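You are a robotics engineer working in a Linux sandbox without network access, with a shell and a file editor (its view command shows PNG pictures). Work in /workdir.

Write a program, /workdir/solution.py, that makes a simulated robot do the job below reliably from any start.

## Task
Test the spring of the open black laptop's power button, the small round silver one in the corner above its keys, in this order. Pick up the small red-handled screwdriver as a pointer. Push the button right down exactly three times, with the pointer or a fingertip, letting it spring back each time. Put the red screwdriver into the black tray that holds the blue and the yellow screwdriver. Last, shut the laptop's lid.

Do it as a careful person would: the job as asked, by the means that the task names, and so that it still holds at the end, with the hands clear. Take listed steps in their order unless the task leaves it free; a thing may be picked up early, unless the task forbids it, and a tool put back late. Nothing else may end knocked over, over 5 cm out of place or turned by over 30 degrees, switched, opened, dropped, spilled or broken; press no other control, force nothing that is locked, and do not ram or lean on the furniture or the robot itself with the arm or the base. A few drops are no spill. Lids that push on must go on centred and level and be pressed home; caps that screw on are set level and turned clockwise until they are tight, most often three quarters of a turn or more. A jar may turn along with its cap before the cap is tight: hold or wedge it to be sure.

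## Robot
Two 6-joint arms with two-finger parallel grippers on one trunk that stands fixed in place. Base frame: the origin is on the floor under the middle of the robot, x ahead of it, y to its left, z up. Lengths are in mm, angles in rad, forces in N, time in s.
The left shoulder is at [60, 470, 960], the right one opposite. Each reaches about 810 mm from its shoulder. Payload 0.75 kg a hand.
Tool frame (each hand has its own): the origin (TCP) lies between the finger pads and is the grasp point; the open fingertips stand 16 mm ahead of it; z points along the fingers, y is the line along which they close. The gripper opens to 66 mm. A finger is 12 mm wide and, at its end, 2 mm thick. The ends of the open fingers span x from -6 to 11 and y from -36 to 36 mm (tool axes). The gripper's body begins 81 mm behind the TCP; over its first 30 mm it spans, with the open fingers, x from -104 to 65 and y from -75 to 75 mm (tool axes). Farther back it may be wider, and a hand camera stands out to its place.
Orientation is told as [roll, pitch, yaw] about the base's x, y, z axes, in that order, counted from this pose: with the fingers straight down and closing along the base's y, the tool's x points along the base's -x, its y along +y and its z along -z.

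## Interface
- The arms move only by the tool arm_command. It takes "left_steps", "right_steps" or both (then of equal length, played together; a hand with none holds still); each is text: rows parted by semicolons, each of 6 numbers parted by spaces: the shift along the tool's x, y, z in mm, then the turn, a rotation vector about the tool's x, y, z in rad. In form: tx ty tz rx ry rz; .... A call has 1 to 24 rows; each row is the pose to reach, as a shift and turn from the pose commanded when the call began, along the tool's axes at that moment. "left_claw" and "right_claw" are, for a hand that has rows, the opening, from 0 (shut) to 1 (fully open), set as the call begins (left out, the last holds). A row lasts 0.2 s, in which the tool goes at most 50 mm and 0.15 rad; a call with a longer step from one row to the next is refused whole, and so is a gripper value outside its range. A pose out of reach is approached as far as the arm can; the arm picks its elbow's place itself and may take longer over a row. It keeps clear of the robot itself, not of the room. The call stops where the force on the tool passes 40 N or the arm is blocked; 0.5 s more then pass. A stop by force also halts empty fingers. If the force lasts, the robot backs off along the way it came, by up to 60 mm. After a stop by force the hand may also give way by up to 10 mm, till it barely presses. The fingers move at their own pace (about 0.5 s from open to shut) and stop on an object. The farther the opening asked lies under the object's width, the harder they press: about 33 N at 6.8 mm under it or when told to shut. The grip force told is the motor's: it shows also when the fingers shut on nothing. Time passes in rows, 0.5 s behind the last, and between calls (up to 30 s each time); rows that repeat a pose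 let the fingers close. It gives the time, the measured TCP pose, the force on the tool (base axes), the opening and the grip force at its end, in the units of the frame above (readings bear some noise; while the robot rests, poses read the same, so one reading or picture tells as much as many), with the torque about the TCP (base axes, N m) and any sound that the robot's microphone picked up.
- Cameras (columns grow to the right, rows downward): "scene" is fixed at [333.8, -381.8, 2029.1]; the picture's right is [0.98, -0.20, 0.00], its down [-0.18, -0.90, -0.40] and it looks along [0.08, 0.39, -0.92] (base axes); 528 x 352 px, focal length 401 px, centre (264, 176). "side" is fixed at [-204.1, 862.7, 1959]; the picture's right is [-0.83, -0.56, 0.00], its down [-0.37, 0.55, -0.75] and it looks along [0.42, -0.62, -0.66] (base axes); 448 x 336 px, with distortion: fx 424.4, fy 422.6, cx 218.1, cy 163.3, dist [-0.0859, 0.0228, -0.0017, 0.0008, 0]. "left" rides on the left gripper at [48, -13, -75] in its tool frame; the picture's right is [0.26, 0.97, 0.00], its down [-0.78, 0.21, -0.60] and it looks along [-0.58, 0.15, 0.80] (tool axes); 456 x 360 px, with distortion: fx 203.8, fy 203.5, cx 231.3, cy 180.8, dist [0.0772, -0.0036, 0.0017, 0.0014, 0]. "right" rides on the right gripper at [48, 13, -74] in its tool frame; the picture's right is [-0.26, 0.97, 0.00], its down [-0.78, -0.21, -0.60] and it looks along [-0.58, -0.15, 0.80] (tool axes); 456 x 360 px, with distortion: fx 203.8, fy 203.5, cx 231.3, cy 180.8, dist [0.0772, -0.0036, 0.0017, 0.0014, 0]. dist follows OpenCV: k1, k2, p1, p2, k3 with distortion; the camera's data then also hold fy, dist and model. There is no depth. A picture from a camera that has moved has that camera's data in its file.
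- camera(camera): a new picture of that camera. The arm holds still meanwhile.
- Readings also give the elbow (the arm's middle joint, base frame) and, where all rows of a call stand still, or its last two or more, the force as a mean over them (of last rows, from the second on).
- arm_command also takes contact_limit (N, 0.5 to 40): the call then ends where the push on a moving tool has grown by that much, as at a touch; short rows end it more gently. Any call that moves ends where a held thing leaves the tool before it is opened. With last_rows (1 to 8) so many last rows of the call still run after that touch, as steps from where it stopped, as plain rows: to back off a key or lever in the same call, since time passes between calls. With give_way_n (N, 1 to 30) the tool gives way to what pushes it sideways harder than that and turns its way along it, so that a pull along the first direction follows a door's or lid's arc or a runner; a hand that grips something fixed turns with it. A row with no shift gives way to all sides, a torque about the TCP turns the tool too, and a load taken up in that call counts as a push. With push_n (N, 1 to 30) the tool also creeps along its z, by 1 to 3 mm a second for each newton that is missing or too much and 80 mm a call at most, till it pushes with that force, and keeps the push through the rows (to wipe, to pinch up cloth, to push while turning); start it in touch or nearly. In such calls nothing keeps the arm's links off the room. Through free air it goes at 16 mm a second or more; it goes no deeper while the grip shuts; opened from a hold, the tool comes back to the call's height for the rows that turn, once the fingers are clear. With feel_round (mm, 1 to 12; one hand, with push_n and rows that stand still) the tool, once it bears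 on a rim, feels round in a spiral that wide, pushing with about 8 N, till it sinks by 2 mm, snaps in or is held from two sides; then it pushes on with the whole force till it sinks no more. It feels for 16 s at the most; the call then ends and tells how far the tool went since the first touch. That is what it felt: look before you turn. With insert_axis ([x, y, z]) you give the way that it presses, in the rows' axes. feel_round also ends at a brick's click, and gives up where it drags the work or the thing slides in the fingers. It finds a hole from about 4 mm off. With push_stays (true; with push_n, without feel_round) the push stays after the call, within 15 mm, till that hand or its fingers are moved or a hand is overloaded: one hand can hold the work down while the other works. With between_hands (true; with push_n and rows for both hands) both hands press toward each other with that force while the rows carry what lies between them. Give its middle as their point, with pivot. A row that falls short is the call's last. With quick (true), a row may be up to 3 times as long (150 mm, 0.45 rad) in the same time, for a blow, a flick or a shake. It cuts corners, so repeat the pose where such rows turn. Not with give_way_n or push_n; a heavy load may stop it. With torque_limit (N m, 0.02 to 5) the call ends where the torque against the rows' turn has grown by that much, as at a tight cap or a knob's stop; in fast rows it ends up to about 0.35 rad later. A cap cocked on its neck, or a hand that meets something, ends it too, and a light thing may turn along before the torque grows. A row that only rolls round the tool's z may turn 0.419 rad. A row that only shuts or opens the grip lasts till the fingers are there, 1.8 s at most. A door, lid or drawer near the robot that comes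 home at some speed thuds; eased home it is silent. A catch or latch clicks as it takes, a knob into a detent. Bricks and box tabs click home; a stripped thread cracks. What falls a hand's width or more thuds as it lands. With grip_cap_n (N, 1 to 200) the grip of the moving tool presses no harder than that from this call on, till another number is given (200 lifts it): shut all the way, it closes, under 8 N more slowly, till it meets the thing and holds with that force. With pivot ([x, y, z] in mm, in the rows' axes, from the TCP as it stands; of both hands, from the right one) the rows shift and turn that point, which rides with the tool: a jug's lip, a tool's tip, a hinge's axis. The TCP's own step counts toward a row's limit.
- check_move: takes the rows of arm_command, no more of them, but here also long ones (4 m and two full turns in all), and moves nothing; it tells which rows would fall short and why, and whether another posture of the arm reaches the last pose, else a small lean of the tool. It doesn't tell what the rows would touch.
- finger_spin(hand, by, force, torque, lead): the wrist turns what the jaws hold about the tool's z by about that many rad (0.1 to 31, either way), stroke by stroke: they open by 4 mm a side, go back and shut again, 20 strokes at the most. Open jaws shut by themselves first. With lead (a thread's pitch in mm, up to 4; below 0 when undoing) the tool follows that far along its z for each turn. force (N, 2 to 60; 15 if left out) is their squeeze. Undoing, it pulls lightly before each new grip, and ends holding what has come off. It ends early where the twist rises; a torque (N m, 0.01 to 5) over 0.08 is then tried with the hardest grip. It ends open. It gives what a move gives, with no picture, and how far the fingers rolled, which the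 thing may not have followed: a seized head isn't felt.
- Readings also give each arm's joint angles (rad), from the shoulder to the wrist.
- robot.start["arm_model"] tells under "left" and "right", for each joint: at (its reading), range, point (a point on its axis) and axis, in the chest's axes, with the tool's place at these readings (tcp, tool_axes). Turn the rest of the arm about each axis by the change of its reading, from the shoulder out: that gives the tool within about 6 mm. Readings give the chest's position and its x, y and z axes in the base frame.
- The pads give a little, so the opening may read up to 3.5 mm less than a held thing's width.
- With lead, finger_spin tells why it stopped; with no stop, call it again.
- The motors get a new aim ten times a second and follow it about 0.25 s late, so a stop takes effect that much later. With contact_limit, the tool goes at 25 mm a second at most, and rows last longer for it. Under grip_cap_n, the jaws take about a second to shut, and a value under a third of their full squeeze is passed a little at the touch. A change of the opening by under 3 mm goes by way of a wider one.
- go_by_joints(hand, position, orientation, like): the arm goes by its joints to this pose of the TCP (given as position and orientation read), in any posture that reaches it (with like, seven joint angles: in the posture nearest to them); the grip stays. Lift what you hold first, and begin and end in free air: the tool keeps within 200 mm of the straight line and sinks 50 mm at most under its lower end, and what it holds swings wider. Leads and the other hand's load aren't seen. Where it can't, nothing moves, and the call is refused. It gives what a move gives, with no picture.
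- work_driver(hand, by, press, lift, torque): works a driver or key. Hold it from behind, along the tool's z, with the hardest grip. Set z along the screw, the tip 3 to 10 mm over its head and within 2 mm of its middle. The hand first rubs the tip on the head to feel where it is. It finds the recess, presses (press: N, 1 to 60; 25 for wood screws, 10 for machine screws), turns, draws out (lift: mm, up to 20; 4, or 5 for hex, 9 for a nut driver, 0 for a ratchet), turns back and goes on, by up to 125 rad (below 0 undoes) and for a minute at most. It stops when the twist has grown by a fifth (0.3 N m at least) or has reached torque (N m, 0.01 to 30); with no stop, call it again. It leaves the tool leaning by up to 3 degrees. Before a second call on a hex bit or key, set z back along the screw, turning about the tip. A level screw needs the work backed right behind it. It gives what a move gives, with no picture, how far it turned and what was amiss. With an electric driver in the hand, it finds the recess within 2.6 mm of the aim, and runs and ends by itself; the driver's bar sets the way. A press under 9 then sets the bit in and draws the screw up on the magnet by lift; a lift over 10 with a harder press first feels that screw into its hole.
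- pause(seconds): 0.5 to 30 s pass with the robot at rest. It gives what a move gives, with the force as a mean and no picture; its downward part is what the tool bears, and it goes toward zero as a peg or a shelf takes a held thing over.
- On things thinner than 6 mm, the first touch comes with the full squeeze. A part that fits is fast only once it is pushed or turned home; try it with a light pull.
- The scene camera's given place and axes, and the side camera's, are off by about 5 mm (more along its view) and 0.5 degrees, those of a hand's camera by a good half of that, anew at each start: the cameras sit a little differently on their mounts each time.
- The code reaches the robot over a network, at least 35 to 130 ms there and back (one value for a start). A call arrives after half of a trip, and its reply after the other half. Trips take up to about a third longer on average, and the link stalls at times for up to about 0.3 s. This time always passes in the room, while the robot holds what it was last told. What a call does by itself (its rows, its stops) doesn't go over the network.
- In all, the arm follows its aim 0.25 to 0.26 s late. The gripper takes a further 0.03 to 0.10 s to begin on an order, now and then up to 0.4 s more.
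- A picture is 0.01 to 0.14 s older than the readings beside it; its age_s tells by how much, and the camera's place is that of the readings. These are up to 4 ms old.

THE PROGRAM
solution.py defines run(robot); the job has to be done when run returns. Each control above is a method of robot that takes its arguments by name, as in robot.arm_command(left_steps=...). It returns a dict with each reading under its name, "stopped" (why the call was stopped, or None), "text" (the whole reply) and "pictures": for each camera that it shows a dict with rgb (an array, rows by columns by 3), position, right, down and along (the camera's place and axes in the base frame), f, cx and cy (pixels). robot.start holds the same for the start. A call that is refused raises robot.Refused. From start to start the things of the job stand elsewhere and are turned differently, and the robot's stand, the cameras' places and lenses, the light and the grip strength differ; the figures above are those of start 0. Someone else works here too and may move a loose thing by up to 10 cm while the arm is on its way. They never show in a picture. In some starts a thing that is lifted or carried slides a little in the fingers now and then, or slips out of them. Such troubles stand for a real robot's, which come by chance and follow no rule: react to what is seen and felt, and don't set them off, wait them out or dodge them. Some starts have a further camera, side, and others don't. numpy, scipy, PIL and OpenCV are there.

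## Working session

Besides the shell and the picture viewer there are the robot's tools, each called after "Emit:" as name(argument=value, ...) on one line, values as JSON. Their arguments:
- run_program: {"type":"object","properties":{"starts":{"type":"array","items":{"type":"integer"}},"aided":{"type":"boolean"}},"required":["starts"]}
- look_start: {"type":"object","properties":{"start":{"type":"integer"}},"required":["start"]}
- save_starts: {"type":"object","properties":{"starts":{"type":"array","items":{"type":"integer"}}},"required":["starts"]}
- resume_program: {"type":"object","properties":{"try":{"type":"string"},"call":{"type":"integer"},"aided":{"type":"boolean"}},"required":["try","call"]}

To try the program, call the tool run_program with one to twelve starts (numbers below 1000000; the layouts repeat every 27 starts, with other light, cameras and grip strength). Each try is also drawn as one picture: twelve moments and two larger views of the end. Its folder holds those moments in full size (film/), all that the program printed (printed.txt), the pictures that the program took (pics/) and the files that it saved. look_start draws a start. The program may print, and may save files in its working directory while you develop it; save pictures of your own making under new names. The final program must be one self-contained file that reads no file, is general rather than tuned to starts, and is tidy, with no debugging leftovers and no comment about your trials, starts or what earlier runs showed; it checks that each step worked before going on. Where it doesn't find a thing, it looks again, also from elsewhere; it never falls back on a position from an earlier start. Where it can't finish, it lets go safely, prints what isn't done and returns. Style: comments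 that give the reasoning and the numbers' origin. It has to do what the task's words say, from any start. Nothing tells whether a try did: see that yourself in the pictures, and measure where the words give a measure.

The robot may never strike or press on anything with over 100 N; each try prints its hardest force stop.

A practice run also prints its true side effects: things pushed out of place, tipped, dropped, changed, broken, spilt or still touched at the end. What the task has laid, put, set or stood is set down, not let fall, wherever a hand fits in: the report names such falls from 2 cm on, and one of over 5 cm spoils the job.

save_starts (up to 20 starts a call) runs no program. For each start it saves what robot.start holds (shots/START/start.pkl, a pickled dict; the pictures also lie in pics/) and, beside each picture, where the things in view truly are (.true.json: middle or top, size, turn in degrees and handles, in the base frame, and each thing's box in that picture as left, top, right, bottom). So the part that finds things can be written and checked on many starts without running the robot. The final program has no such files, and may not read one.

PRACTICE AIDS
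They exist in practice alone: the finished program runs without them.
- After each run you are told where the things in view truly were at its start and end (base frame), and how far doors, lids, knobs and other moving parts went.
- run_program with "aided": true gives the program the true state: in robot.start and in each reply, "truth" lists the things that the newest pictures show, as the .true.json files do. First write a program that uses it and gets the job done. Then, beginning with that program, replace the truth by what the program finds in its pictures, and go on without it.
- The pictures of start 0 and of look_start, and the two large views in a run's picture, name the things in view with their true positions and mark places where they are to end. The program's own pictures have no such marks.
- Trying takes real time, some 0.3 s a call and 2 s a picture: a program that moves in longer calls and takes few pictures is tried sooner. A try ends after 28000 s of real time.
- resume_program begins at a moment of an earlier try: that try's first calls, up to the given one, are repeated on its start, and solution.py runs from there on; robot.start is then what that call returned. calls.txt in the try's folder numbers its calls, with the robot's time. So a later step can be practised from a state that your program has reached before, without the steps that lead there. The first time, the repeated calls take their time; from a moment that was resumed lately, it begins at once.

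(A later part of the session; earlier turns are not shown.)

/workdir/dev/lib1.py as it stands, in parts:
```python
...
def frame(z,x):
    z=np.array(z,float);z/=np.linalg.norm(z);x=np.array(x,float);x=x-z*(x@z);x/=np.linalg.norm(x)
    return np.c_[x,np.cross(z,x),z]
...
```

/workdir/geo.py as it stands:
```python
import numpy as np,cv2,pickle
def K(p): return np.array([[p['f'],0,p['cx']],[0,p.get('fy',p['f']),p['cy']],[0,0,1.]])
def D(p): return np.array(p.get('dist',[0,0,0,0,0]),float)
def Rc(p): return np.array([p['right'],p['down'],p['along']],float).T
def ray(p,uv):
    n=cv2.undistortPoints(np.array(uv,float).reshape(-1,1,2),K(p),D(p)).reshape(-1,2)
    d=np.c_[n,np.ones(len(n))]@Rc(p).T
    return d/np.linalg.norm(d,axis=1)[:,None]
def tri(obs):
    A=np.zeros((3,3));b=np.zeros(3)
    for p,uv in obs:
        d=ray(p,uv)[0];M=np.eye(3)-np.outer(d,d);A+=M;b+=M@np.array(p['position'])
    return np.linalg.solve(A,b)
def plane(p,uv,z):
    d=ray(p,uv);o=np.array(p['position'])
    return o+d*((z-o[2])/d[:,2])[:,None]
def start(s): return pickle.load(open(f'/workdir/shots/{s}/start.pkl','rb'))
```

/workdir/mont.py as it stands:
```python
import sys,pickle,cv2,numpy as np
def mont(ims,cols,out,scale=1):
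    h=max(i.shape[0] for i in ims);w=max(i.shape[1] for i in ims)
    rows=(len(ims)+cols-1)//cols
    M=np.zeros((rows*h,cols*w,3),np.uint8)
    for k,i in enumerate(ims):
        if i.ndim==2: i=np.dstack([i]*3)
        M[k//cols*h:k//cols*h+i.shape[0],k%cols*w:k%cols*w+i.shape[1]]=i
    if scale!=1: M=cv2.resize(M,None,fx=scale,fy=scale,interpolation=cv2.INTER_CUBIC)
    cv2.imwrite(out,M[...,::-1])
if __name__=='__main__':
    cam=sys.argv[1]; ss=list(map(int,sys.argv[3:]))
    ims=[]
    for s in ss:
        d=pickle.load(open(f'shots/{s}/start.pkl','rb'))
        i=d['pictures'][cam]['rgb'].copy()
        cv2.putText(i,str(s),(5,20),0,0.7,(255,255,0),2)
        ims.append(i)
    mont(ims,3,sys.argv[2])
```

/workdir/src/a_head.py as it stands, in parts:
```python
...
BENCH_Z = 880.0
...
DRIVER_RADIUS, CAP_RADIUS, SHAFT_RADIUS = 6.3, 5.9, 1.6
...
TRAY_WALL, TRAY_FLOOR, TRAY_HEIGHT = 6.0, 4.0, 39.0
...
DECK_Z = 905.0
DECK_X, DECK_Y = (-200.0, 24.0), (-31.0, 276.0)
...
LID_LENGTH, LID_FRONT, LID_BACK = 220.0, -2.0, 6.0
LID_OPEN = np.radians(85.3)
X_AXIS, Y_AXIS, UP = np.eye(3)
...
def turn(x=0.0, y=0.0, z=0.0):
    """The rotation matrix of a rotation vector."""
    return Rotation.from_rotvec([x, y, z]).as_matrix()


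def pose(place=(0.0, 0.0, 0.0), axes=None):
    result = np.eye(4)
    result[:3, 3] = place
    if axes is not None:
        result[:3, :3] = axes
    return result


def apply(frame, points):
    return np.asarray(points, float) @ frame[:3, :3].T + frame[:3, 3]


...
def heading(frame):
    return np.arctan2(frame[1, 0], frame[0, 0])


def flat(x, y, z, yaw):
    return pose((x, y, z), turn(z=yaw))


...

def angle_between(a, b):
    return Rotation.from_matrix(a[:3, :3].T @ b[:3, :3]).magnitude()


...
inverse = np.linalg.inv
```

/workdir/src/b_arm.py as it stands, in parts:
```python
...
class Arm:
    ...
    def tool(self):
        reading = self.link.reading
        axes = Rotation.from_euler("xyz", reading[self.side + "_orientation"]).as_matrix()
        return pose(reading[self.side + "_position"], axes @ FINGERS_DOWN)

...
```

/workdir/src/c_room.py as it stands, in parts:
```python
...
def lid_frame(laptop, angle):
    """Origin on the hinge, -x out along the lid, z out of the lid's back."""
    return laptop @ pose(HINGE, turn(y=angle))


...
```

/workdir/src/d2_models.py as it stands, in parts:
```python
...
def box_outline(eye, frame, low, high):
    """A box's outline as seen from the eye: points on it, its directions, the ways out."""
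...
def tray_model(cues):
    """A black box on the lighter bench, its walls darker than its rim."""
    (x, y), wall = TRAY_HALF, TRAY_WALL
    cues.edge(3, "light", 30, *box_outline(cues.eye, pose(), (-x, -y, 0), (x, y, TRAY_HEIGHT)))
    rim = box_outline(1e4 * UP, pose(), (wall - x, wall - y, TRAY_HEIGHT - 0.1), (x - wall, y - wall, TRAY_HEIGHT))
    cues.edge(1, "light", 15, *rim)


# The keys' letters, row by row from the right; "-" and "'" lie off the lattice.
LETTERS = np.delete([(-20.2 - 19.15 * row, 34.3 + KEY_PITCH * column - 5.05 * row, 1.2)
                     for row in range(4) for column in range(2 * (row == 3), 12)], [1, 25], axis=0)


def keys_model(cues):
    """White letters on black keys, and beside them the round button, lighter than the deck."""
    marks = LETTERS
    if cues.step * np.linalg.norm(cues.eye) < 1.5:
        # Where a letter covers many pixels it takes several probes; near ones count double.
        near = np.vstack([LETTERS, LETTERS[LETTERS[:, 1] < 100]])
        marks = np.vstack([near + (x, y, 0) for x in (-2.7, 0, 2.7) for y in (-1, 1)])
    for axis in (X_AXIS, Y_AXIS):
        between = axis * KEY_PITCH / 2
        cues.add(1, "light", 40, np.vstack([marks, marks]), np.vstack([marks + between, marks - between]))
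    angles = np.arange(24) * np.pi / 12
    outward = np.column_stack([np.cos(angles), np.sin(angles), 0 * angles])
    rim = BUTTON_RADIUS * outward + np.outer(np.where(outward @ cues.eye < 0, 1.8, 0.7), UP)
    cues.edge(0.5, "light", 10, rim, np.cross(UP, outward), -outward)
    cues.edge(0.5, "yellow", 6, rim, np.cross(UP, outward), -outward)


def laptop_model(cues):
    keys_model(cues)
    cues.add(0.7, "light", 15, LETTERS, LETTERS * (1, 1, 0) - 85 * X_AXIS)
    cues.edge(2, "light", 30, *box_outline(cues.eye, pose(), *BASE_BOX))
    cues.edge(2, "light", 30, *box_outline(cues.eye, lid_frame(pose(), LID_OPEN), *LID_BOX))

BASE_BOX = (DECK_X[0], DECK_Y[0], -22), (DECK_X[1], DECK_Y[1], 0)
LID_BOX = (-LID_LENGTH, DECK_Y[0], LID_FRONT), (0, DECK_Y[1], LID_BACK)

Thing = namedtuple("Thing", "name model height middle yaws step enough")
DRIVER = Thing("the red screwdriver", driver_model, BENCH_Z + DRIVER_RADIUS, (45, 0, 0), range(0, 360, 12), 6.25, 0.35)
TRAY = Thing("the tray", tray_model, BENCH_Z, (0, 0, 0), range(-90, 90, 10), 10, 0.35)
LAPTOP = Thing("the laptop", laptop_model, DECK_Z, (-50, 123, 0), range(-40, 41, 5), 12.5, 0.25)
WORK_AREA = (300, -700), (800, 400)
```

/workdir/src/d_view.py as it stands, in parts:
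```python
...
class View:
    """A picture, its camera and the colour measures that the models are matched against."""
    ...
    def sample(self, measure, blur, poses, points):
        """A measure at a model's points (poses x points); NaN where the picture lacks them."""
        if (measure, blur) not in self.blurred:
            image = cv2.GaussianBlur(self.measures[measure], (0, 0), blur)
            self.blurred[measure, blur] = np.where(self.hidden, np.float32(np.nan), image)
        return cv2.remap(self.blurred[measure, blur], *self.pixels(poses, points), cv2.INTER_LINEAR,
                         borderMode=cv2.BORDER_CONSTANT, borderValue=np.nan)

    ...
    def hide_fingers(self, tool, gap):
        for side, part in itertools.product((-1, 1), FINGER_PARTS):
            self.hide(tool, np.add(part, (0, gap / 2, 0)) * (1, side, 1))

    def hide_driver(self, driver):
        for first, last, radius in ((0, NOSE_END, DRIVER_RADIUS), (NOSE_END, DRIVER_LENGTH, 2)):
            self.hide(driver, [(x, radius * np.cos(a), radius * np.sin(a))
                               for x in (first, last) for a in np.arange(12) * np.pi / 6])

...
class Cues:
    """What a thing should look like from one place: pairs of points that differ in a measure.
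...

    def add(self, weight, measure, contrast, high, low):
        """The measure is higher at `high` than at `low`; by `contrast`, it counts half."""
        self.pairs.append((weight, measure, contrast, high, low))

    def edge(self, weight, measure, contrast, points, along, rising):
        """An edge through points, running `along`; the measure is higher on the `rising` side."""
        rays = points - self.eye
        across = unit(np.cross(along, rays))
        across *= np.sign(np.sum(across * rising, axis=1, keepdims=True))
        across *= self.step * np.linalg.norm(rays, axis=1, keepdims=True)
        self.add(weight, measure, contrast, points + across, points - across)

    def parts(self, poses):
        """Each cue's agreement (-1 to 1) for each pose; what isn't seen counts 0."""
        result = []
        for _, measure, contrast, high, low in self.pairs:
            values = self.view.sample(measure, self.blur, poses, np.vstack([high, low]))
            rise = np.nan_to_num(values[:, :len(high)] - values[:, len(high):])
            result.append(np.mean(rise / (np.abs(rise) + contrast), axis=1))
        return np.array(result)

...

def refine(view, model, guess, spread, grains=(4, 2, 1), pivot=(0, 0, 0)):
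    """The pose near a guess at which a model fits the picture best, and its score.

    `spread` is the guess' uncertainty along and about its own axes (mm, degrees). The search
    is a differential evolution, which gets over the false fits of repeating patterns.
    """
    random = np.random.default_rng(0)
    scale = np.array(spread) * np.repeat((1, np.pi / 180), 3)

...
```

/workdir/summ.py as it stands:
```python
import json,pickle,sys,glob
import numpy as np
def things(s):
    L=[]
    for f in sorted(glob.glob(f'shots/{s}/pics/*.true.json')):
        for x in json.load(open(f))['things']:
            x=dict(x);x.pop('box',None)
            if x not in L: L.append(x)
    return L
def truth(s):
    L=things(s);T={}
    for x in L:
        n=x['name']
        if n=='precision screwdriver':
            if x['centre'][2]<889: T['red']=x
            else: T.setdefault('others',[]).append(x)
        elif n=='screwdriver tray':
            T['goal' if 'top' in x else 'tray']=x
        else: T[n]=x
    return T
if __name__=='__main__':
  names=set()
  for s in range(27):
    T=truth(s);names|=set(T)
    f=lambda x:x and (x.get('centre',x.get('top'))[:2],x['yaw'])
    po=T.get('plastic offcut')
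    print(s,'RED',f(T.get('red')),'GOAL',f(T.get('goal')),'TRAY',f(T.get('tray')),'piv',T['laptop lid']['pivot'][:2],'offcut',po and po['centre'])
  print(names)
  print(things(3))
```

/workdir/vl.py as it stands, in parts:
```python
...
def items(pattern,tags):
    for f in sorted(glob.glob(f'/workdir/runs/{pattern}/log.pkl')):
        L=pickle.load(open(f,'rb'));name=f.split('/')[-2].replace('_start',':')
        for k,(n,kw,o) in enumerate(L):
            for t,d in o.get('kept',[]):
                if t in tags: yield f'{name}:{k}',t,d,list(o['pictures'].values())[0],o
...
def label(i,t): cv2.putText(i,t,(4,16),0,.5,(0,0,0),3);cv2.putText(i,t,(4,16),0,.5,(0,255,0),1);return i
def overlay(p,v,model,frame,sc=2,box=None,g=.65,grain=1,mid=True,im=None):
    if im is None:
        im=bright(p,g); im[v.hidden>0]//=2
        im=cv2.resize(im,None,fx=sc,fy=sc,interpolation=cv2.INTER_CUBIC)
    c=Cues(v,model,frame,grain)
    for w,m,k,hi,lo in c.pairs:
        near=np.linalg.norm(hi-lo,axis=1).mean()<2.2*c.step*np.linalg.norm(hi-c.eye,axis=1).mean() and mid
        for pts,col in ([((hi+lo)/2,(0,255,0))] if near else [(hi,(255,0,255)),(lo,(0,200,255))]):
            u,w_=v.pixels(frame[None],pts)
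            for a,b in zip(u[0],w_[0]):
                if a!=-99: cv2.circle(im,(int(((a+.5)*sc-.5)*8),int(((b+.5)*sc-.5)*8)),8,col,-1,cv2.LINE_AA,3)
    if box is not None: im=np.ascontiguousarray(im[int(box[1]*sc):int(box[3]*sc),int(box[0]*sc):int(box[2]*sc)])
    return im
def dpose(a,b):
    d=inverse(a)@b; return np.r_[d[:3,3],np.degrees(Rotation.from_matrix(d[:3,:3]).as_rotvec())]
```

View /workdir/v/a.png

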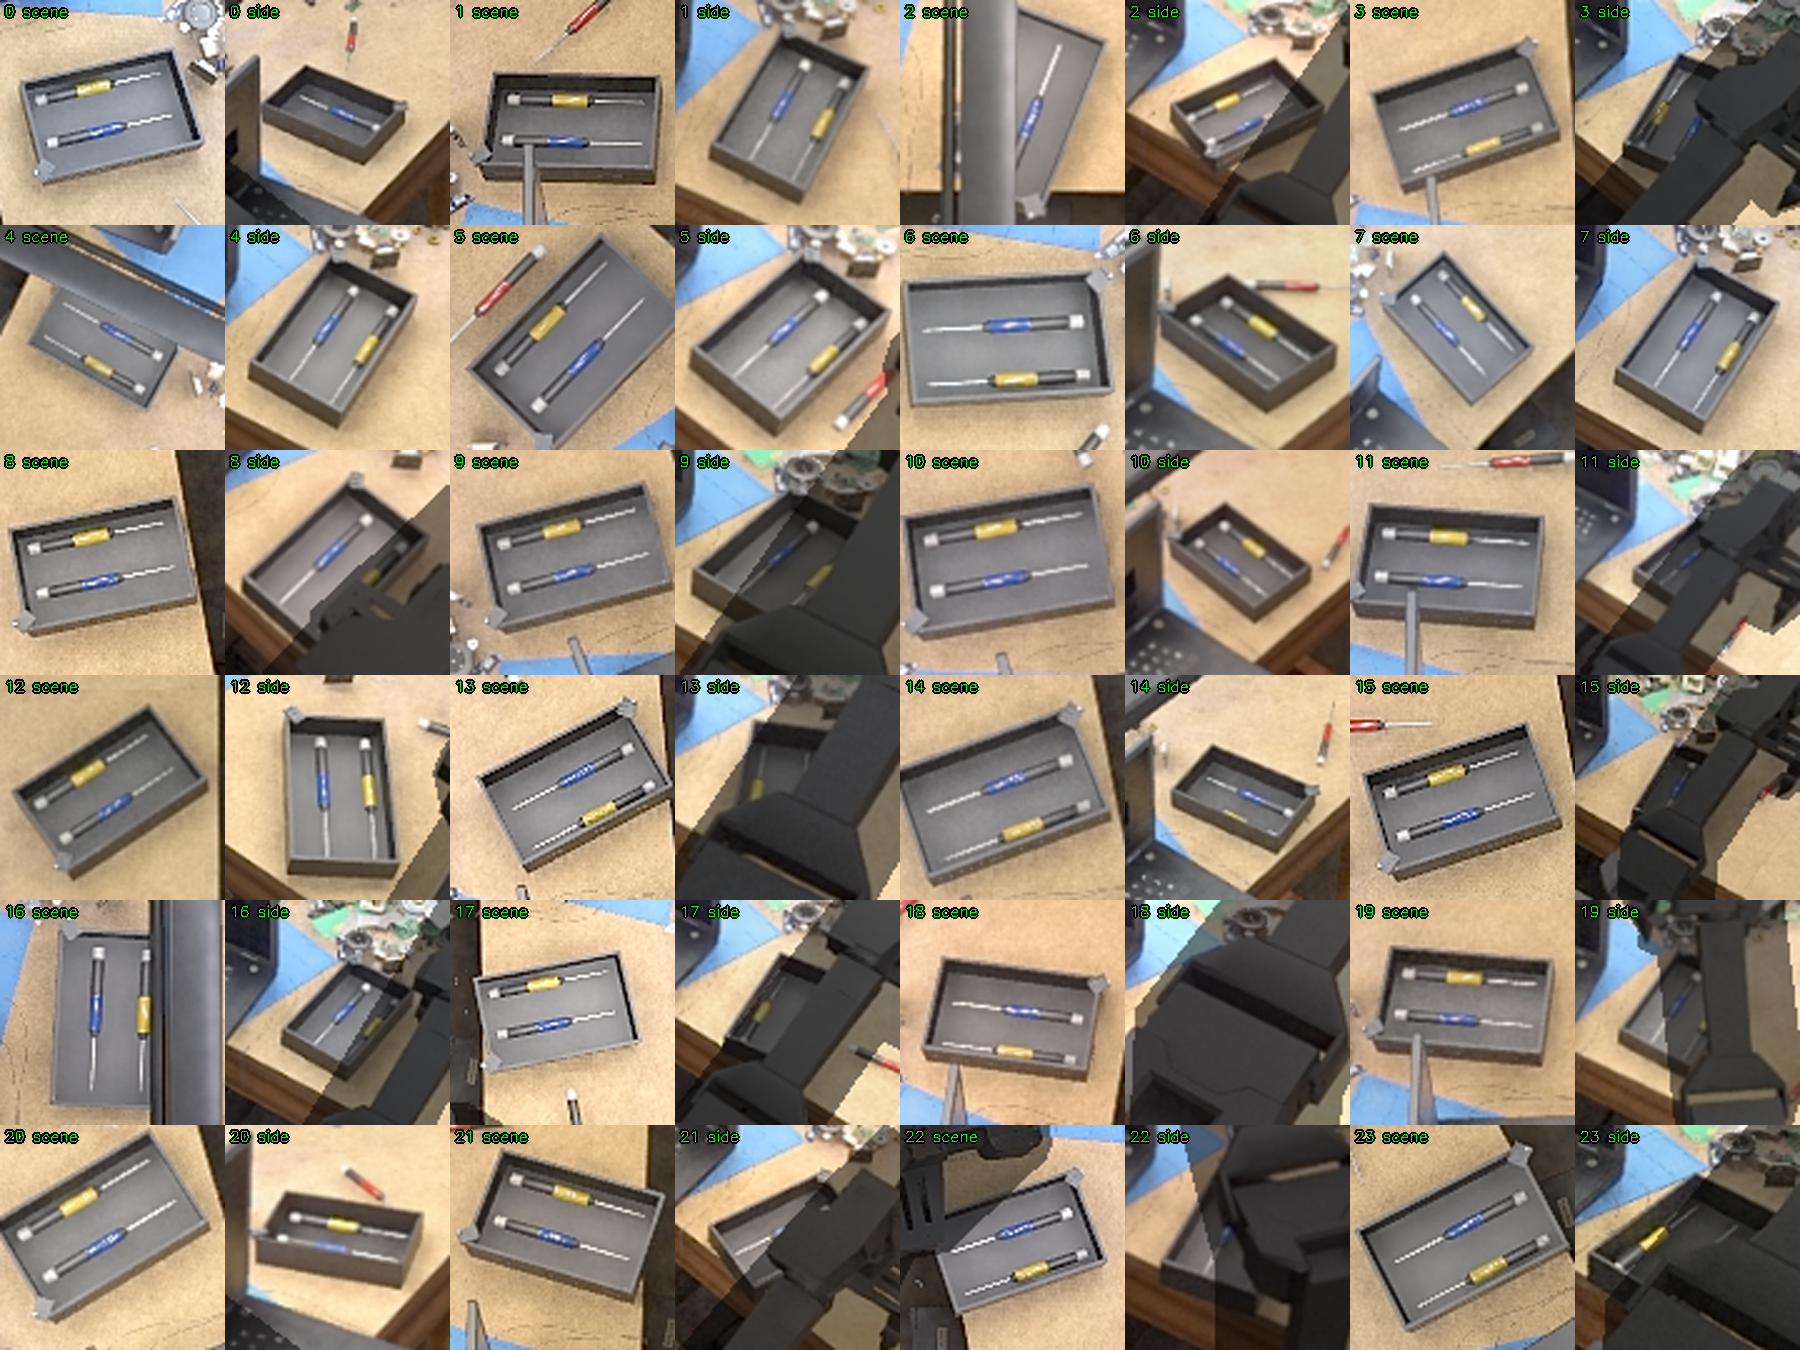

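View /workdir/v/b.png

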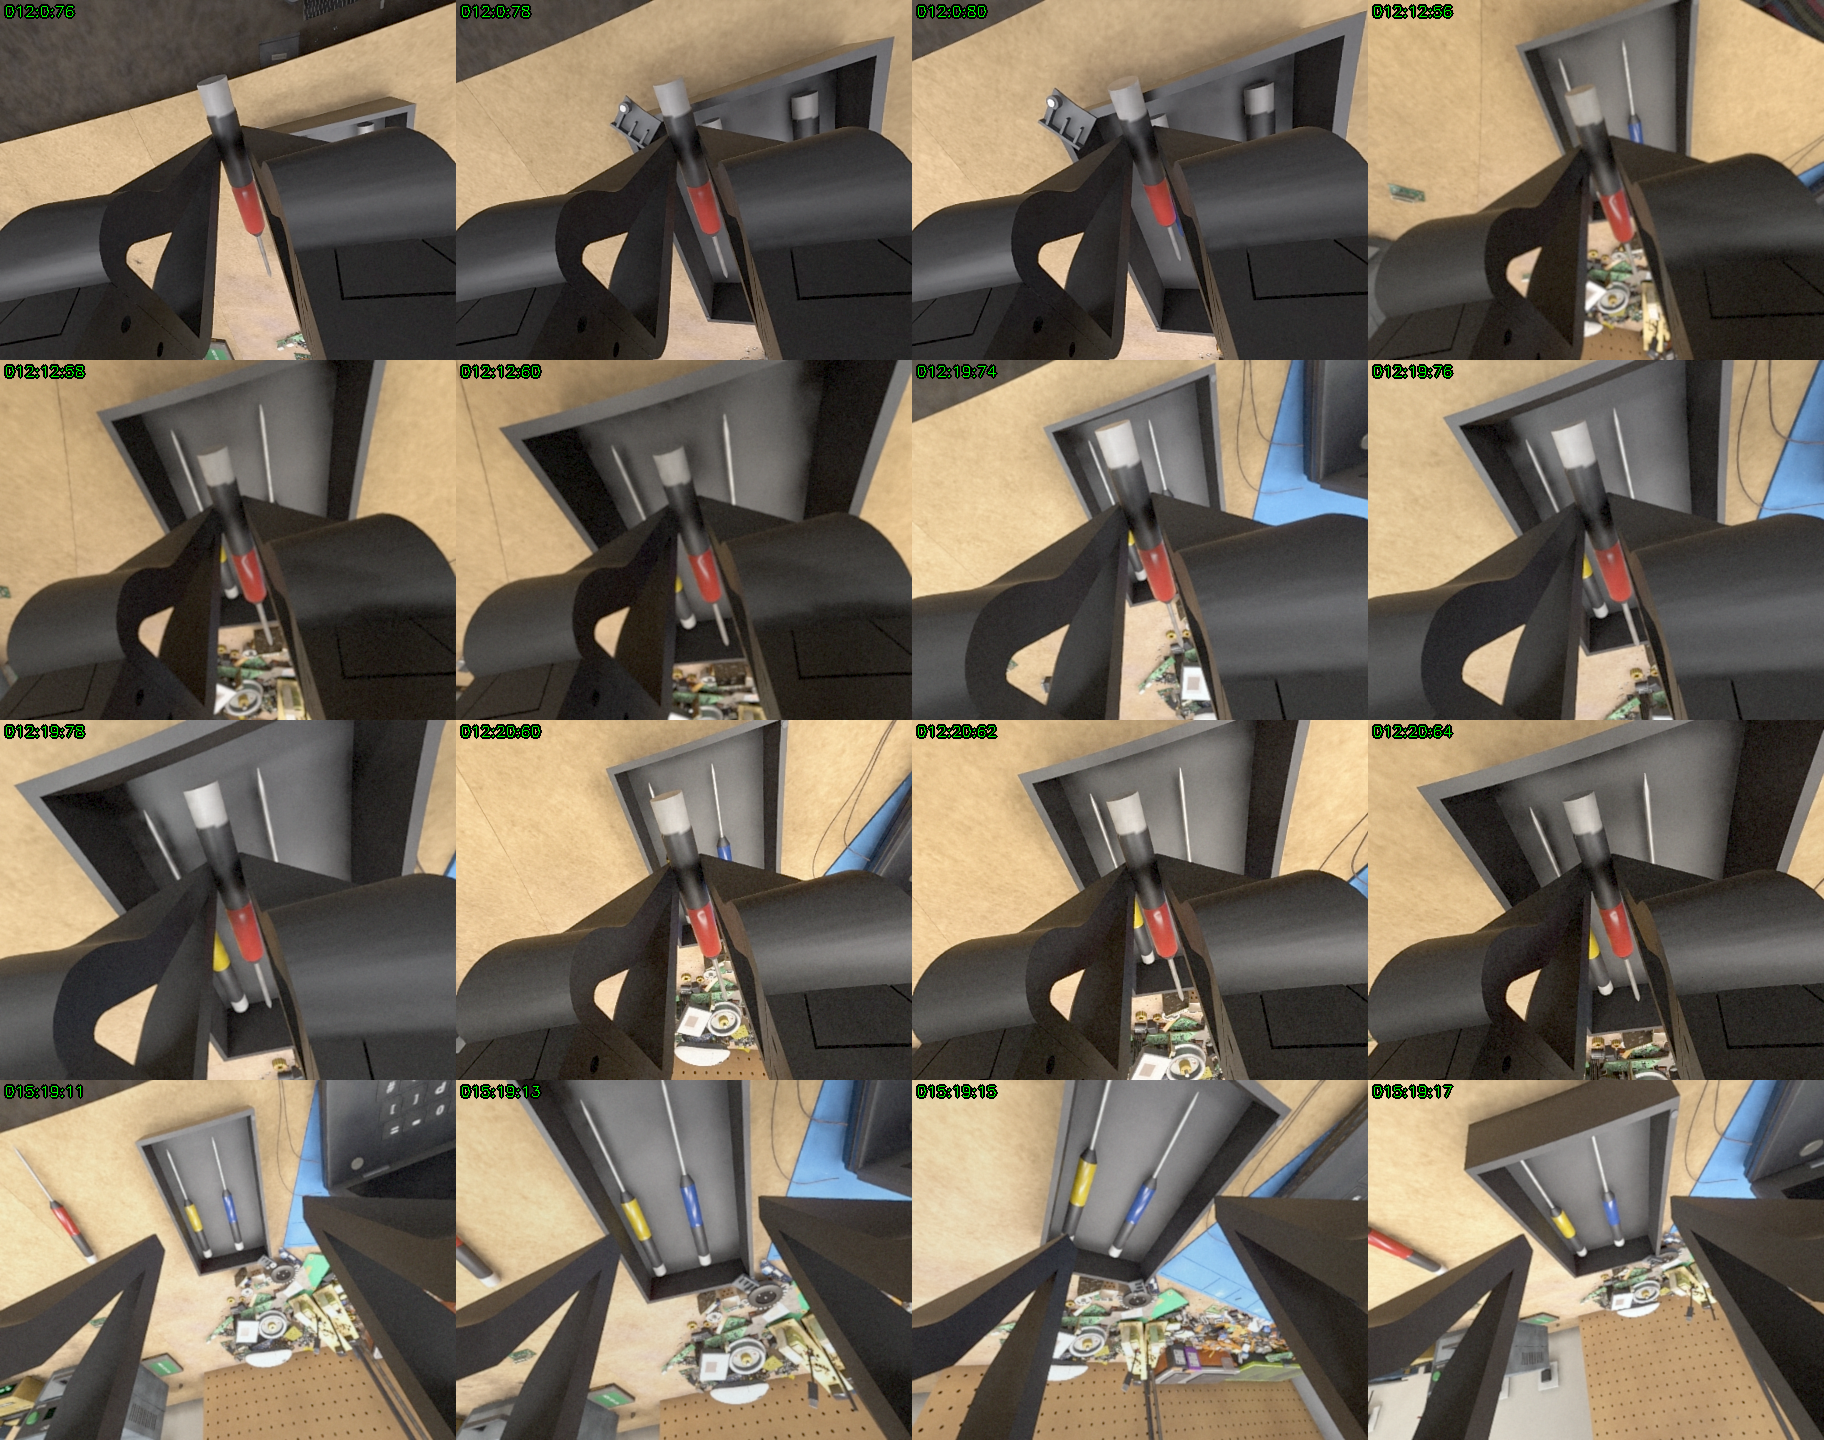

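```bash
cd /workdir && export OMP_NUM_THREADS=1 OPENBLAS_NUM_THREADS=1 && python - <<'EOF'
s=open('src/d_view.py').read()
old=s[s.index('    def add(self, weight, measure, contrast, high, low):'):s.index('    def edge(self')]
new='''    def add(self, weight, measure, contrast, high, low, choices=1):
        """The measure is higher at `high` than at `low`; by `contrast`, it counts half.

        With several `choices`, the points fall into so many groups, of which the best counts.
        """
        self.pairs.append((weight, measure, contrast, high, low, choices))

'''
s=s.replace(old,new)
old=s[s.index('    def parts(self, poses):'):s.index('def refine(')]
new='''    def agreement(self, pair, poses):
        """How well (-1 to 1) a cue holds, by pose and choice; what isn't seen counts 0."""
        _, measure, contrast, high, low, choices = pair
        values = self.view.sample(measure, self.blur, poses, np.vstack([high, low]))
        rise = np.nan_to_num(values[:, :len(high)] - values[:, len(high):])
        return (rise / (np.abs(rise) + contrast)).reshape(len(poses), choices, -1).mean(axis=2)

    def parts(self, poses):  #dev
        return np.array([self.agreement(pair, poses).max(axis=1) for pair in self.pairs])  #dev

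    def score(self, poses):
        total = sum(pair[0] * self.agreement(pair, poses).max(axis=1) for pair in self.pairs)
        return total / sum(pair[0] for pair in self.pairs)


'''
s=s.replace(old,new)
open('src/d_view.py','w').write(s)
s=open('src/d2_models.py').read()
s=s.replace('''    cues.edge(1, "light", 15, *rim)
''','''    cues.edge(1, "light", 15, *rim)
    bands_model(cues)


LANES = np.arange(-45.0, 46, 3)


def bands_model(cues):
    """A blue and a yellow band, each in some lane along the tray's floor."""
    middles = np.array([(x, y, TRAY_FLOOR + DRIVER_RADIUS) for y in LANES for x in (-14, -14, 0, 0, 14, 14)])
    beside = middles + np.tile([(0, 13, 0), (0, -13, 0)], (len(middles) // 2, 1))
    for colour in ("blue", "yellow"):
        cues.add(1, colour, 20, middles, beside, len(LANES))
''')
old=s[s.index('def laptop_model'):]
new='''def laptop_model(cues):
    """For finding the laptop from afar: the letters, and the screen behind them."""
    letters_model(cues)
    cues.edge(0.7, "light", 30, *box_outline(cues.eye, lid_frame(pose(), LID_OPEN), *LID_BOX))


LID_BOX = (-LID_LENGTH, DECK_Y[0], LID_FRONT), (0, DECK_Y[1], LID_BACK)

Thing = namedtuple("Thing", "name model height middle yaws step enough")
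DRIVER = Thing("the red screwdriver", driver_model, BENCH_Z + DRIVER_RADIUS, (45, 0, 0), range(0, 360, 12), 6.25, 0.52)
TRAY = Thing("the tray", tray_model, BENCH_Z, (0, 0, 0), range(-90, 90, 10), 10, 0.35)
LAPTOP = Thing("the laptop", laptop_model, DECK_Z, (-50, 123, 0), range(-39, 40, 3), 5, 0.25)
WORK_AREA = (300, -700), (800, 400)
'''
s=s.replace(old,new)
s=s.replace('''def keys_model(cues):
    """White letters on black keys, and beside them the round button, lighter than the deck."""
''','''def letters_model(cues):
    """White letters on black keys."""
''')
s=s.replace('''    angles = np.arange(24) * np.pi / 12
    outward = np.column''','''

def keys_model(cues):
    """The letters, and beside them the round button, lighter than the deck."""
    letters_model(cues)
    angles = np.arange(24) * np.pi / 12
    outward = np.column''')
open('src/d2_models.py','w').write(s)
s=open('vl.py').read().replace('for w,m,k,hi,lo in','for w,m,k,hi,lo,_ in');open('vl.py','w').write(s)
EOF
(python t8.py L "range(0,20)" v > v/L1.txt &) ; python t8.py T "range(0,40)" v > v/T.txt; sleep 20; cat v/L1.txt v/T.txt
```

```text
0  | scene 0.58     [-6  2  0  0] [0.64 0.63 0.43] | side 0.12 BAD [342 163   2   8] [0.11 0.17 0.05] 4.8s
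1  | scene 0.51     [-9 12  1  0] [0.62 0.61 0.22] | side 0.47     [6 1 0 1] [0.54 0.54 0.29] 7.1s
2  | scene 0.58     [ 8 -7  1 -1] [0.66 0.65 0.36] | side 0.39     [ 8 -5  1  0] [0.42 0.44 0.28] 6.3s
3  | scene 0.46     [-2  3  1  0] [0.57 0.57 0.13] | side 0.44     [-5  1  0  0] [0.48 0.45 0.36] 7.1s
4  | scene 0.46     [-13  -6   1  -1] [0.55 0.55 0.2 ] | side 0.50     [4 8 0 1] [0.57 0.57 0.32] 6.2s
5  | scene 0.47     [-5 11 -1  0] [0.62 0.62 0.04] | side 0.51     [2 3 0 0] [0.58 0.57 0.31] 5.4s
6  | scene 0.61     [-8  1  0  0] [0.69 0.68 0.41] | side 0.44     [-3 -7  1  0] [0.56 0.55 0.11] 4.5s
7  | scene 0.51     [18 -4  0  0] [0.58 0.57 0.33] | side 0.53     [  5 -10   0   0] [0.58 0.58 0.4 ] 5.0s
8  | scene 0.57     [13 -3  1  0] [0.65 0.64 0.37] | side 0.48     [0 4 1 0] [0.56 0.55 0.25] 5.4s
9  | scene 0.52     [-14  -4   0   0] [0.6  0.59 0.29] | side 0.46     [3 7 0 0] [0.53 0.54 0.24] 4.8s
10  | scene 0.45     [ 4 -5 -1 -1] [ 0.61  0.6  -0.02] | side 0.28 BAD [  8 -63   1   1] [0.36 0.34 0.07] 6.1s
11  | scene 0.52     [11  2  1  1] [0.63 0.63 0.2 ] | side 0.33     [ 5  2  0 -1] [0.31 0.34 0.36] 5.0s
12  | scene 0.54     [4 1 2 1] [0.62 0.61 0.34] | side 0.54     [-4  0  0  0] [0.6  0.6  0.36] 6.5s
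13  | scene 0.60     [-11  -1   1   0] [0.67 0.66 0.42] | side 0.42     [2 2 0 0] [0.49 0.5  0.2 ] 5.4s
14  | scene 0.42     [11 -1  0  0] [0.57 0.56 0.01] | side 0.27     [-10   6   0   0] [0.31 0.3  0.18] 5.4s
15  | scene 0.49     [ 3 -7  1  0] [0.56 0.53 0.21] | side 0.32     [-12   6   0  -1] [0.3  0.32 0.35] 5.3s
16  | scene 0.49     [-10   2   0  -1] [0.59 0.59 0.19] | side 0.38 BAD [-18 -23   0  -1] [0.34 0.35 0.47] 6.9s
17  | scene 0.54     [-11   5   0   1] [0.63 0.62 0.27] | side 0.44     [-1  1  0 -1] [0.46 0.47 0.36] 4.7s
18  | scene 0.55     [ 4  2  0 -1] [0.61 0.61 0.38] | side 0.42     [9 9 0 0] [0.52 0.53 0.12] 4.7s
19  | scene 0.51     [ -1 -11   0   0] [0.6  0.6  0.24] | side 0.40     [ 7 12  1 -1] [0.42 0.43 0.33] 6.9s
0  | scene 0.65     [ 8 -2  0  0] [0.62 0.59 0.69 0.78] | side 0.59     [-10   1   0   0] [0.73 0.51 0.63 0.23] 2.7s
1  | scene 0.63     [-9 14  0  0] [0.62 0.63 0.63 0.69] | side 0.59     [ 6 -1  0  0] [0.56 0.56 0.65 0.65] 4.3s
2  | scene 0.37 BAD [-159 -150    0   70] [0.1  0.1  0.6  0.64] | side 0.50     [-11  -1   0   3] [0.37 0.49 0.66 0.74] 4.8s
3  | scene 0.60     [ 1 -1  0 -1] [0.61 0.32 0.69 0.7 ] | side 0.37 BAD [-181  477    0   75] [0.42 0.59 0.27 0.12] 3.4s
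4  | scene 0.48 BAD [ -8 -25   0   3] [0.34 0.36 0.75 0.72] | side 0.62     [3 6 0 0] [0.58 0.63 0.67 0.67] 4.4s
5  | scene 0.56     [-6 11  0  0] [0.46 0.53 0.69 0.74] | side 0.63     [2 0 0 1] [0.64 0.62 0.64 0.62] 3.5s
6  | scene 0.61     [-10   0   0   0] [0.53 0.7  0.7  0.69] | side 0.64     [-2 -9  0 -1] [0.66 0.61 0.6  0.62] 3.2s
7  | scene 0.60     [19 -3  0  0] [0.59 0.5  0.63 0.69] | side 0.61     [  5 -10   0   0] [0.59 0.6  0.6  0.66] 3.5s
8  | scene 0.58     [14 -2  0  0] [0.51 0.54 0.69 0.75] | side 0.42     [1 3 0 0] [0.37 0.39 0.69 0.31] 4.0s
9  | scene 0.61     [-13  -5   0   0] [0.56 0.54 0.68 0.73] | side 0.31 BAD [280 325   0  -7] [0.24 0.19 0.43 0.49] 3.6s
10  | scene 0.59     [ 7 -4  0  1] [0.51 0.54 0.7  0.77] | side 0.63     [10 -9  0  1] [0.68 0.53 0.58 0.64] 3.1s
11  | scene 0.63     [13  3  0  1] [0.61 0.59 0.66 0.72] | side 0.31 BAD [222 587   0  21] [0.2  0.32 0.53 0.42] 2.9s
12  | scene 0.65     [ 5 -2  0  0] [0.63 0.56 0.7  0.77] | side 0.65     [-1  4  0  0] [0.64 0.58 0.7  0.7 ] 3.9s
13  | scene 0.59     [14 -3  0  0] [0.59 0.43 0.69 0.68] | side 0.35 BAD [-431 -154    0   49] [ 0.29 -0.22  0.43  0.41] 2.9s
14  | scene 0.61     [-12  -1   0   0] [0.56 0.55 0.69 0.71] | side 0.64     [11 -8  0  0] [0.74 0.5  0.65 0.49] 3.3s
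15  | scene 0.64     [ 7 11  0  0] [0.63 0.49 0.7  0.74] | side 0.32 BAD [ 261 -408    0   84] [0.41 0.52 0.14 0.07] 3.3s
16  | scene 0.43     [-4  1  0  4] [0.28 0.31 0.65 0.79] | side 0.39     [  7 -13   0   1] [0.35 0.38 0.64 0.27] 2.9s
17  | scene 0.48     [ 9 -4  0  1] [0.32 0.52 0.71 0.76] | side 0.42 BAD [-303  441    0   83] [0.52 0.57 0.26 0.08] 4.3s
18  | scene 0.61     [ 0 -5  0 -1] [0.65 0.32 0.68 0.74] | side 0.35 BAD [-310 -319    0  -11] [0.29 0.28 0.44 0.56] 3.1s
19  | scene 0.63     [  0 -12   0   0] [0.61 0.62 0.63 0.66] | side 0.34 BAD [219 580   0  25] [0.2  0.34 0.56 0.53] 4.0s
20  | scene 0.65     [  6 -19   0   0] [0.64 0.48 0.72 0.78] | side 0.67     [ 2 -4  0  0] [0.74 0.7  0.57 0.53] 3.9s
21  | scene 0.55     [ 14 -15  -1   0] [0.47 0.36 0.74 0.8 ] | side 0.32 BAD [ -2 536   0  71] [0.32 0.41 0.37 0.15] 4.0s
22  | scene 0.46     [ 7 -4  0  1] [0.26 0.42 0.75 0.81] | side 0.28 BAD [382 600   0  42] [0.36 0.33 0.26 0.01] 3.5s
23  | scene 0.50     [ 1 -1  0  0] [0.37 0.6  0.69 0.73] | side 0.31 BAD [-307 -231    1   34] [0.26 0.34 0.44 0.24] 2.9s
24  | scene 0.64     [-3 -3  0  0] [0.62 0.61 0.72 0.76] | side 0.27 BAD [  57 -367    0   66] [0.27 0.28 0.14 0.34] 4.1s
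25  | scene 0.65     [-8  0  0 -1] [0.63 0.59 0.66 0.74] | side 0.31 BAD [158 597   0  16] [0.2  0.28 0.57 0.43] 2.9s
26  | scene 0.62     [ 1 -5  0  0] [0.6  0.58 0.64 0.69] | side 0.30 BAD [ 332 -397    1  -88] [0.41 0.4  0.15 0.08] 3.9s
27  | scene 0.63     [-3 -5  0 -1] [0.63 0.42 0.75 0.77] | side 0.67     [ 3 -6 -1  0] [0.63 0.48 0.76 0.82] 3.7s
28  | scene 0.61     [-5  7  0  0] [0.57 0.57 0.68 0.71] | side 0.29 BAD [125 535   0  46] [0.34 0.38 0.29 0.06] 2.8s
29  | scene 0.59     [-14   2   0   0] [0.5  0.63 0.72 0.78] | side 0.33 BAD [-187 -490    1  -75] [0.32 0.39 0.22 0.39] 2.7s
30  | scene 0.60     [ 0 10  0 -1] [0.62 0.39 0.69 0.68] | side 0.64     [4 1 0 0] [0.6  0.53 0.76 0.82] 3.0s
31  | scene 0.63     [5 6 0 0] [0.62 0.55 0.66 0.72] | side 0.38 BAD [ 26 -17  -3 -26] [0.45 0.46 0.15 0.33] 2.9s
32  | scene 0.59     [ 4 -6  0  0] [0.49 0.58 0.7  0.76] | side 0.60     [ 3  1 -1  0] [0.63 0.63 0.55 0.52] 3.4s
33  | scene 0.59     [ 9 -7  0  0] [0.53 0.49 0.71 0.77] | side 0.62     [-2  0 -1  1] [0.64 0.59 0.63 0.6 ] 4.6s
34  | scene 0.63     [ 2 -5  0  0] [0.6  0.59 0.64 0.73] | side 0.59     [-1 -6  0  0] [0.61 0.55 0.59 0.58] 4.3s
35  | scene 0.61     [-3 -2  0  0] [0.57 0.56 0.71 0.71] | side 0.61     [ 7 -1  0  0] [0.58 0.53 0.68 0.71] 2.9s
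36  | scene 0.62     [17 11  0  0] [0.61 0.57 0.61 0.74] | side 0.64     [-5  8  0  0] [0.6  0.64 0.69 0.7 ] 2.8s
37  | scene 0.60     [-4 -1  0  0] [0.51 0.69 0.68 0.69] | side 0.69     [13 -2  0  1] [0.71 0.6  0.67 0.72] 3.2s
38  | scene 0.63     [-4  4  0  0] [0.61 0.59 0.64 0.71] | side 0.65     [8 1 0 0] [0.63 0.66 0.68 0.67] 3.1s
39  | scene 0.65     [11 -1  0  0] [0.63 0.54 0.7  0.77] | side 0.32 BAD [550 190   0  49] [0.31 0.42 0.2  0.36] 2.7s
```

```bash
cd /workdir && export OMP_NUM_THREADS=1 OPENBLAS_NUM_THREADS=1 && cat >> src/a_head.py <<'EOF'
EOF
python - <<'EOF'
s=open('/workdir/src/a_head.py').read()
s=s.replace('''def angle_between(a, b):''','''def levelled(frame, about):
    """A frame turned about a point, by the least turn that makes it level."""
    tilt = turn(*np.cross(frame[:3, 2], UP))
    return flat(*about + tilt @ (frame[:3, 3] - about), heading(tilt @ frame[:3, :3]))


def angle_between(a, b):''')
open('/workdir/src/a_head.py','w').write(s)
EOF
cat > t10.py <<'EOF'
from vl import *
ims=[];last=None
for name,t,d,p,o in items('012_*',['tray']):
    v=View(p);tool=d['tool']
    h,hs=refine(v,held_model,tool@d['held'],(6,2,3,0.01,5,2),pivot=(35,0,0))
    v.hide_fingers(tool,d['gap']);v.hide_driver(h)
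    g=d['guess']@pose((10,-10,0));tcp=tool[:3,3]
    f,sc=refine(v,tray_model,g,(12,12,5,3,3,3),pivot=apply(inverse(g),tcp))
    l=levelled(f,tcp)
    print(name,'h=%.0f'%(tcp[2]-890),'%.2f'%sc,Cues(v,tray_model,f,1).parts(f[None])[:,0],dpose(d['guess'],f).round(1),dpose(d['guess'],l)[[0,1,2,5]].round(1),'held %.2f'%hs)
    ims.append(label(overlay(p,v,lambda c:(tray_model(c),c.pairs.pop(),c.pairs.pop()),f,1),name))
mont(ims[:20],4,'v/a.png')
EOF
python t10.py
```

```text
012:0:76 h=124 0.06 [0.1  0.05 0.   0.  ] [ 4.1 -6.1 -2.8  0.9 -0.7 -0.7] [ 2.3 -8.2 -0.7 -0.7] held 0.51
012:0:78 h=53 0.13 [0.21 0.13 0.   0.  ] [  2.5 -15.    5.7   0.7   2.    2. ] [  4.5 -15.7   3.6   2. ] held 0.63
012:0:80 h=40 0.14 [0.22 0.17 0.02 0.  ] [  1.3 -13.    2.6   0.4   3.6   3.1] [  4.3 -13.3  -1.3   3.1] held 0.63
012:12:56 h=121 0.29 [0.18 0.33 0.57 0.28] [-6.8 -0.1 -2.  -0.9  2.7 -0.2] [-0.7  1.9  0.1 -0.2] held 0.53
012:12:58 h=62 0.17 [0.28 0.1  0.02 0.04] [ 2.5 -3.9 -5.7  0.3  1.1 -1.3] [ 4.  -4.2 -4.8 -1.3] held 0.58
012:12:60 h=30 0.13 [0.23 0.07 0.   0.01] [ 4.1 -2.1 -3.7  1.2  2.7 -1.8] [ 6.1 -3.  -1.6 -1.8] held 0.60
012:19:74 h=119 0.20 [0.16 0.26 0.37 0.05] [-2.3 -2.   8.1  2.  -0.6  3.3] [-3.5 -6.3  7.5  3.3] held 0.59
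012:19:76 h=61 0.16 [0.24 0.18 0.05 0.03] [-2.2 -8.2  3.1 -2.1 -2.2  3.5] [-4.9 -5.8  1.9  3.5] held 0.62
012:19:78 h=29 0.15 [0.27 0.1  0.   0.02] [ 1.8 -6.8  3.6 -0.3 -1.   2.9] [ 1.1 -6.6  2.8  2.9] held 0.65
012:20:60 h=120 0.33 [0.34 0.18 0.52 0.27] [ 6.6  0.3  0.2  1.5  0.9 -1.5] [ 8.6 -3.1  0.7 -1.5] held 0.62
012:20:62 h=60 0.16 [0.22 0.19 0.03 0.06] [-0.6  1.1 -0.3 -2.2 -0.  -0.6] [-0.6  3.7  0.3 -0.6] held 0.70
012:20:64 h=28 0.15 [0.26 0.06 0.   0.  ] [ 6.5 -2.2 -2.2  2.  -0.4 -1.5] [ 6.2 -3.6 -2.9 -1.5] held 0.66
012:22:48 h=120 0.27 [0.22 0.22 0.49 0.25] [ 2.  -1.7  1.8  1.4  2.  -2.7] [ 6.4 -4.8  3.2 -2.7] held 0.52
012:22:50 h=62 0.16 [0.25 0.11 0.03 0.03] [ 2.2 -4.  -2.5 -0.6  0.3 -1.9] [ 2.6 -3.3 -2.2 -1.9] held 0.59
012:22:52 h=30 0.13 [0.23 0.08 0.   0.02] [ 2.8 -1.7 -0.4 -0.   1.6 -2.1] [ 3.9 -1.7  0.9 -2.1] held 0.56
012:4:74 h=122 0.20 [0.22 0.26 0.15 0.12] [ 1.2 -0.8  0.3  1.6 -0.2  1.4] [ 0.8 -4.4 -0.   1.4] held 0.57
012:4:76 h=61 0.17 [0.3  0.09 0.02 0.  ] [ 9.2 -3.  -5.1  1.   0.3  1.7] [ 9.7 -4.4 -4.9  1.7] held 0.64
012:4:78 h=28 0.20 [0.25 0.15 0.14 0.14] [11.3 -3.9 -4.  -0.2  1.3  1.6] [12.3 -3.8 -2.6  1.6] held 0.62
012:5:46 h=124 0.22 [0.22 0.31 0.15 0.21] [-5.8  0.7  4.9  1.8  0.7 -0.8] [-4.2 -3.5  4.9 -0.8] held 0.57
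012:5:48 h=65 0.15 [0.23 0.15 0.01 0.04] [-3.2 -1.9  2.  -0.7 -0.6 -0.7] [-4.  -1.1  1.7 -0.7] held 0.67
012:5:50 h=33 0.16 [0.29 0.06 0.   0.02] [ 3.3 -2.7  1.6  0.7  0.5 -1.3] [ 3.7 -3.2  1.9 -1.3] held 0.65
```

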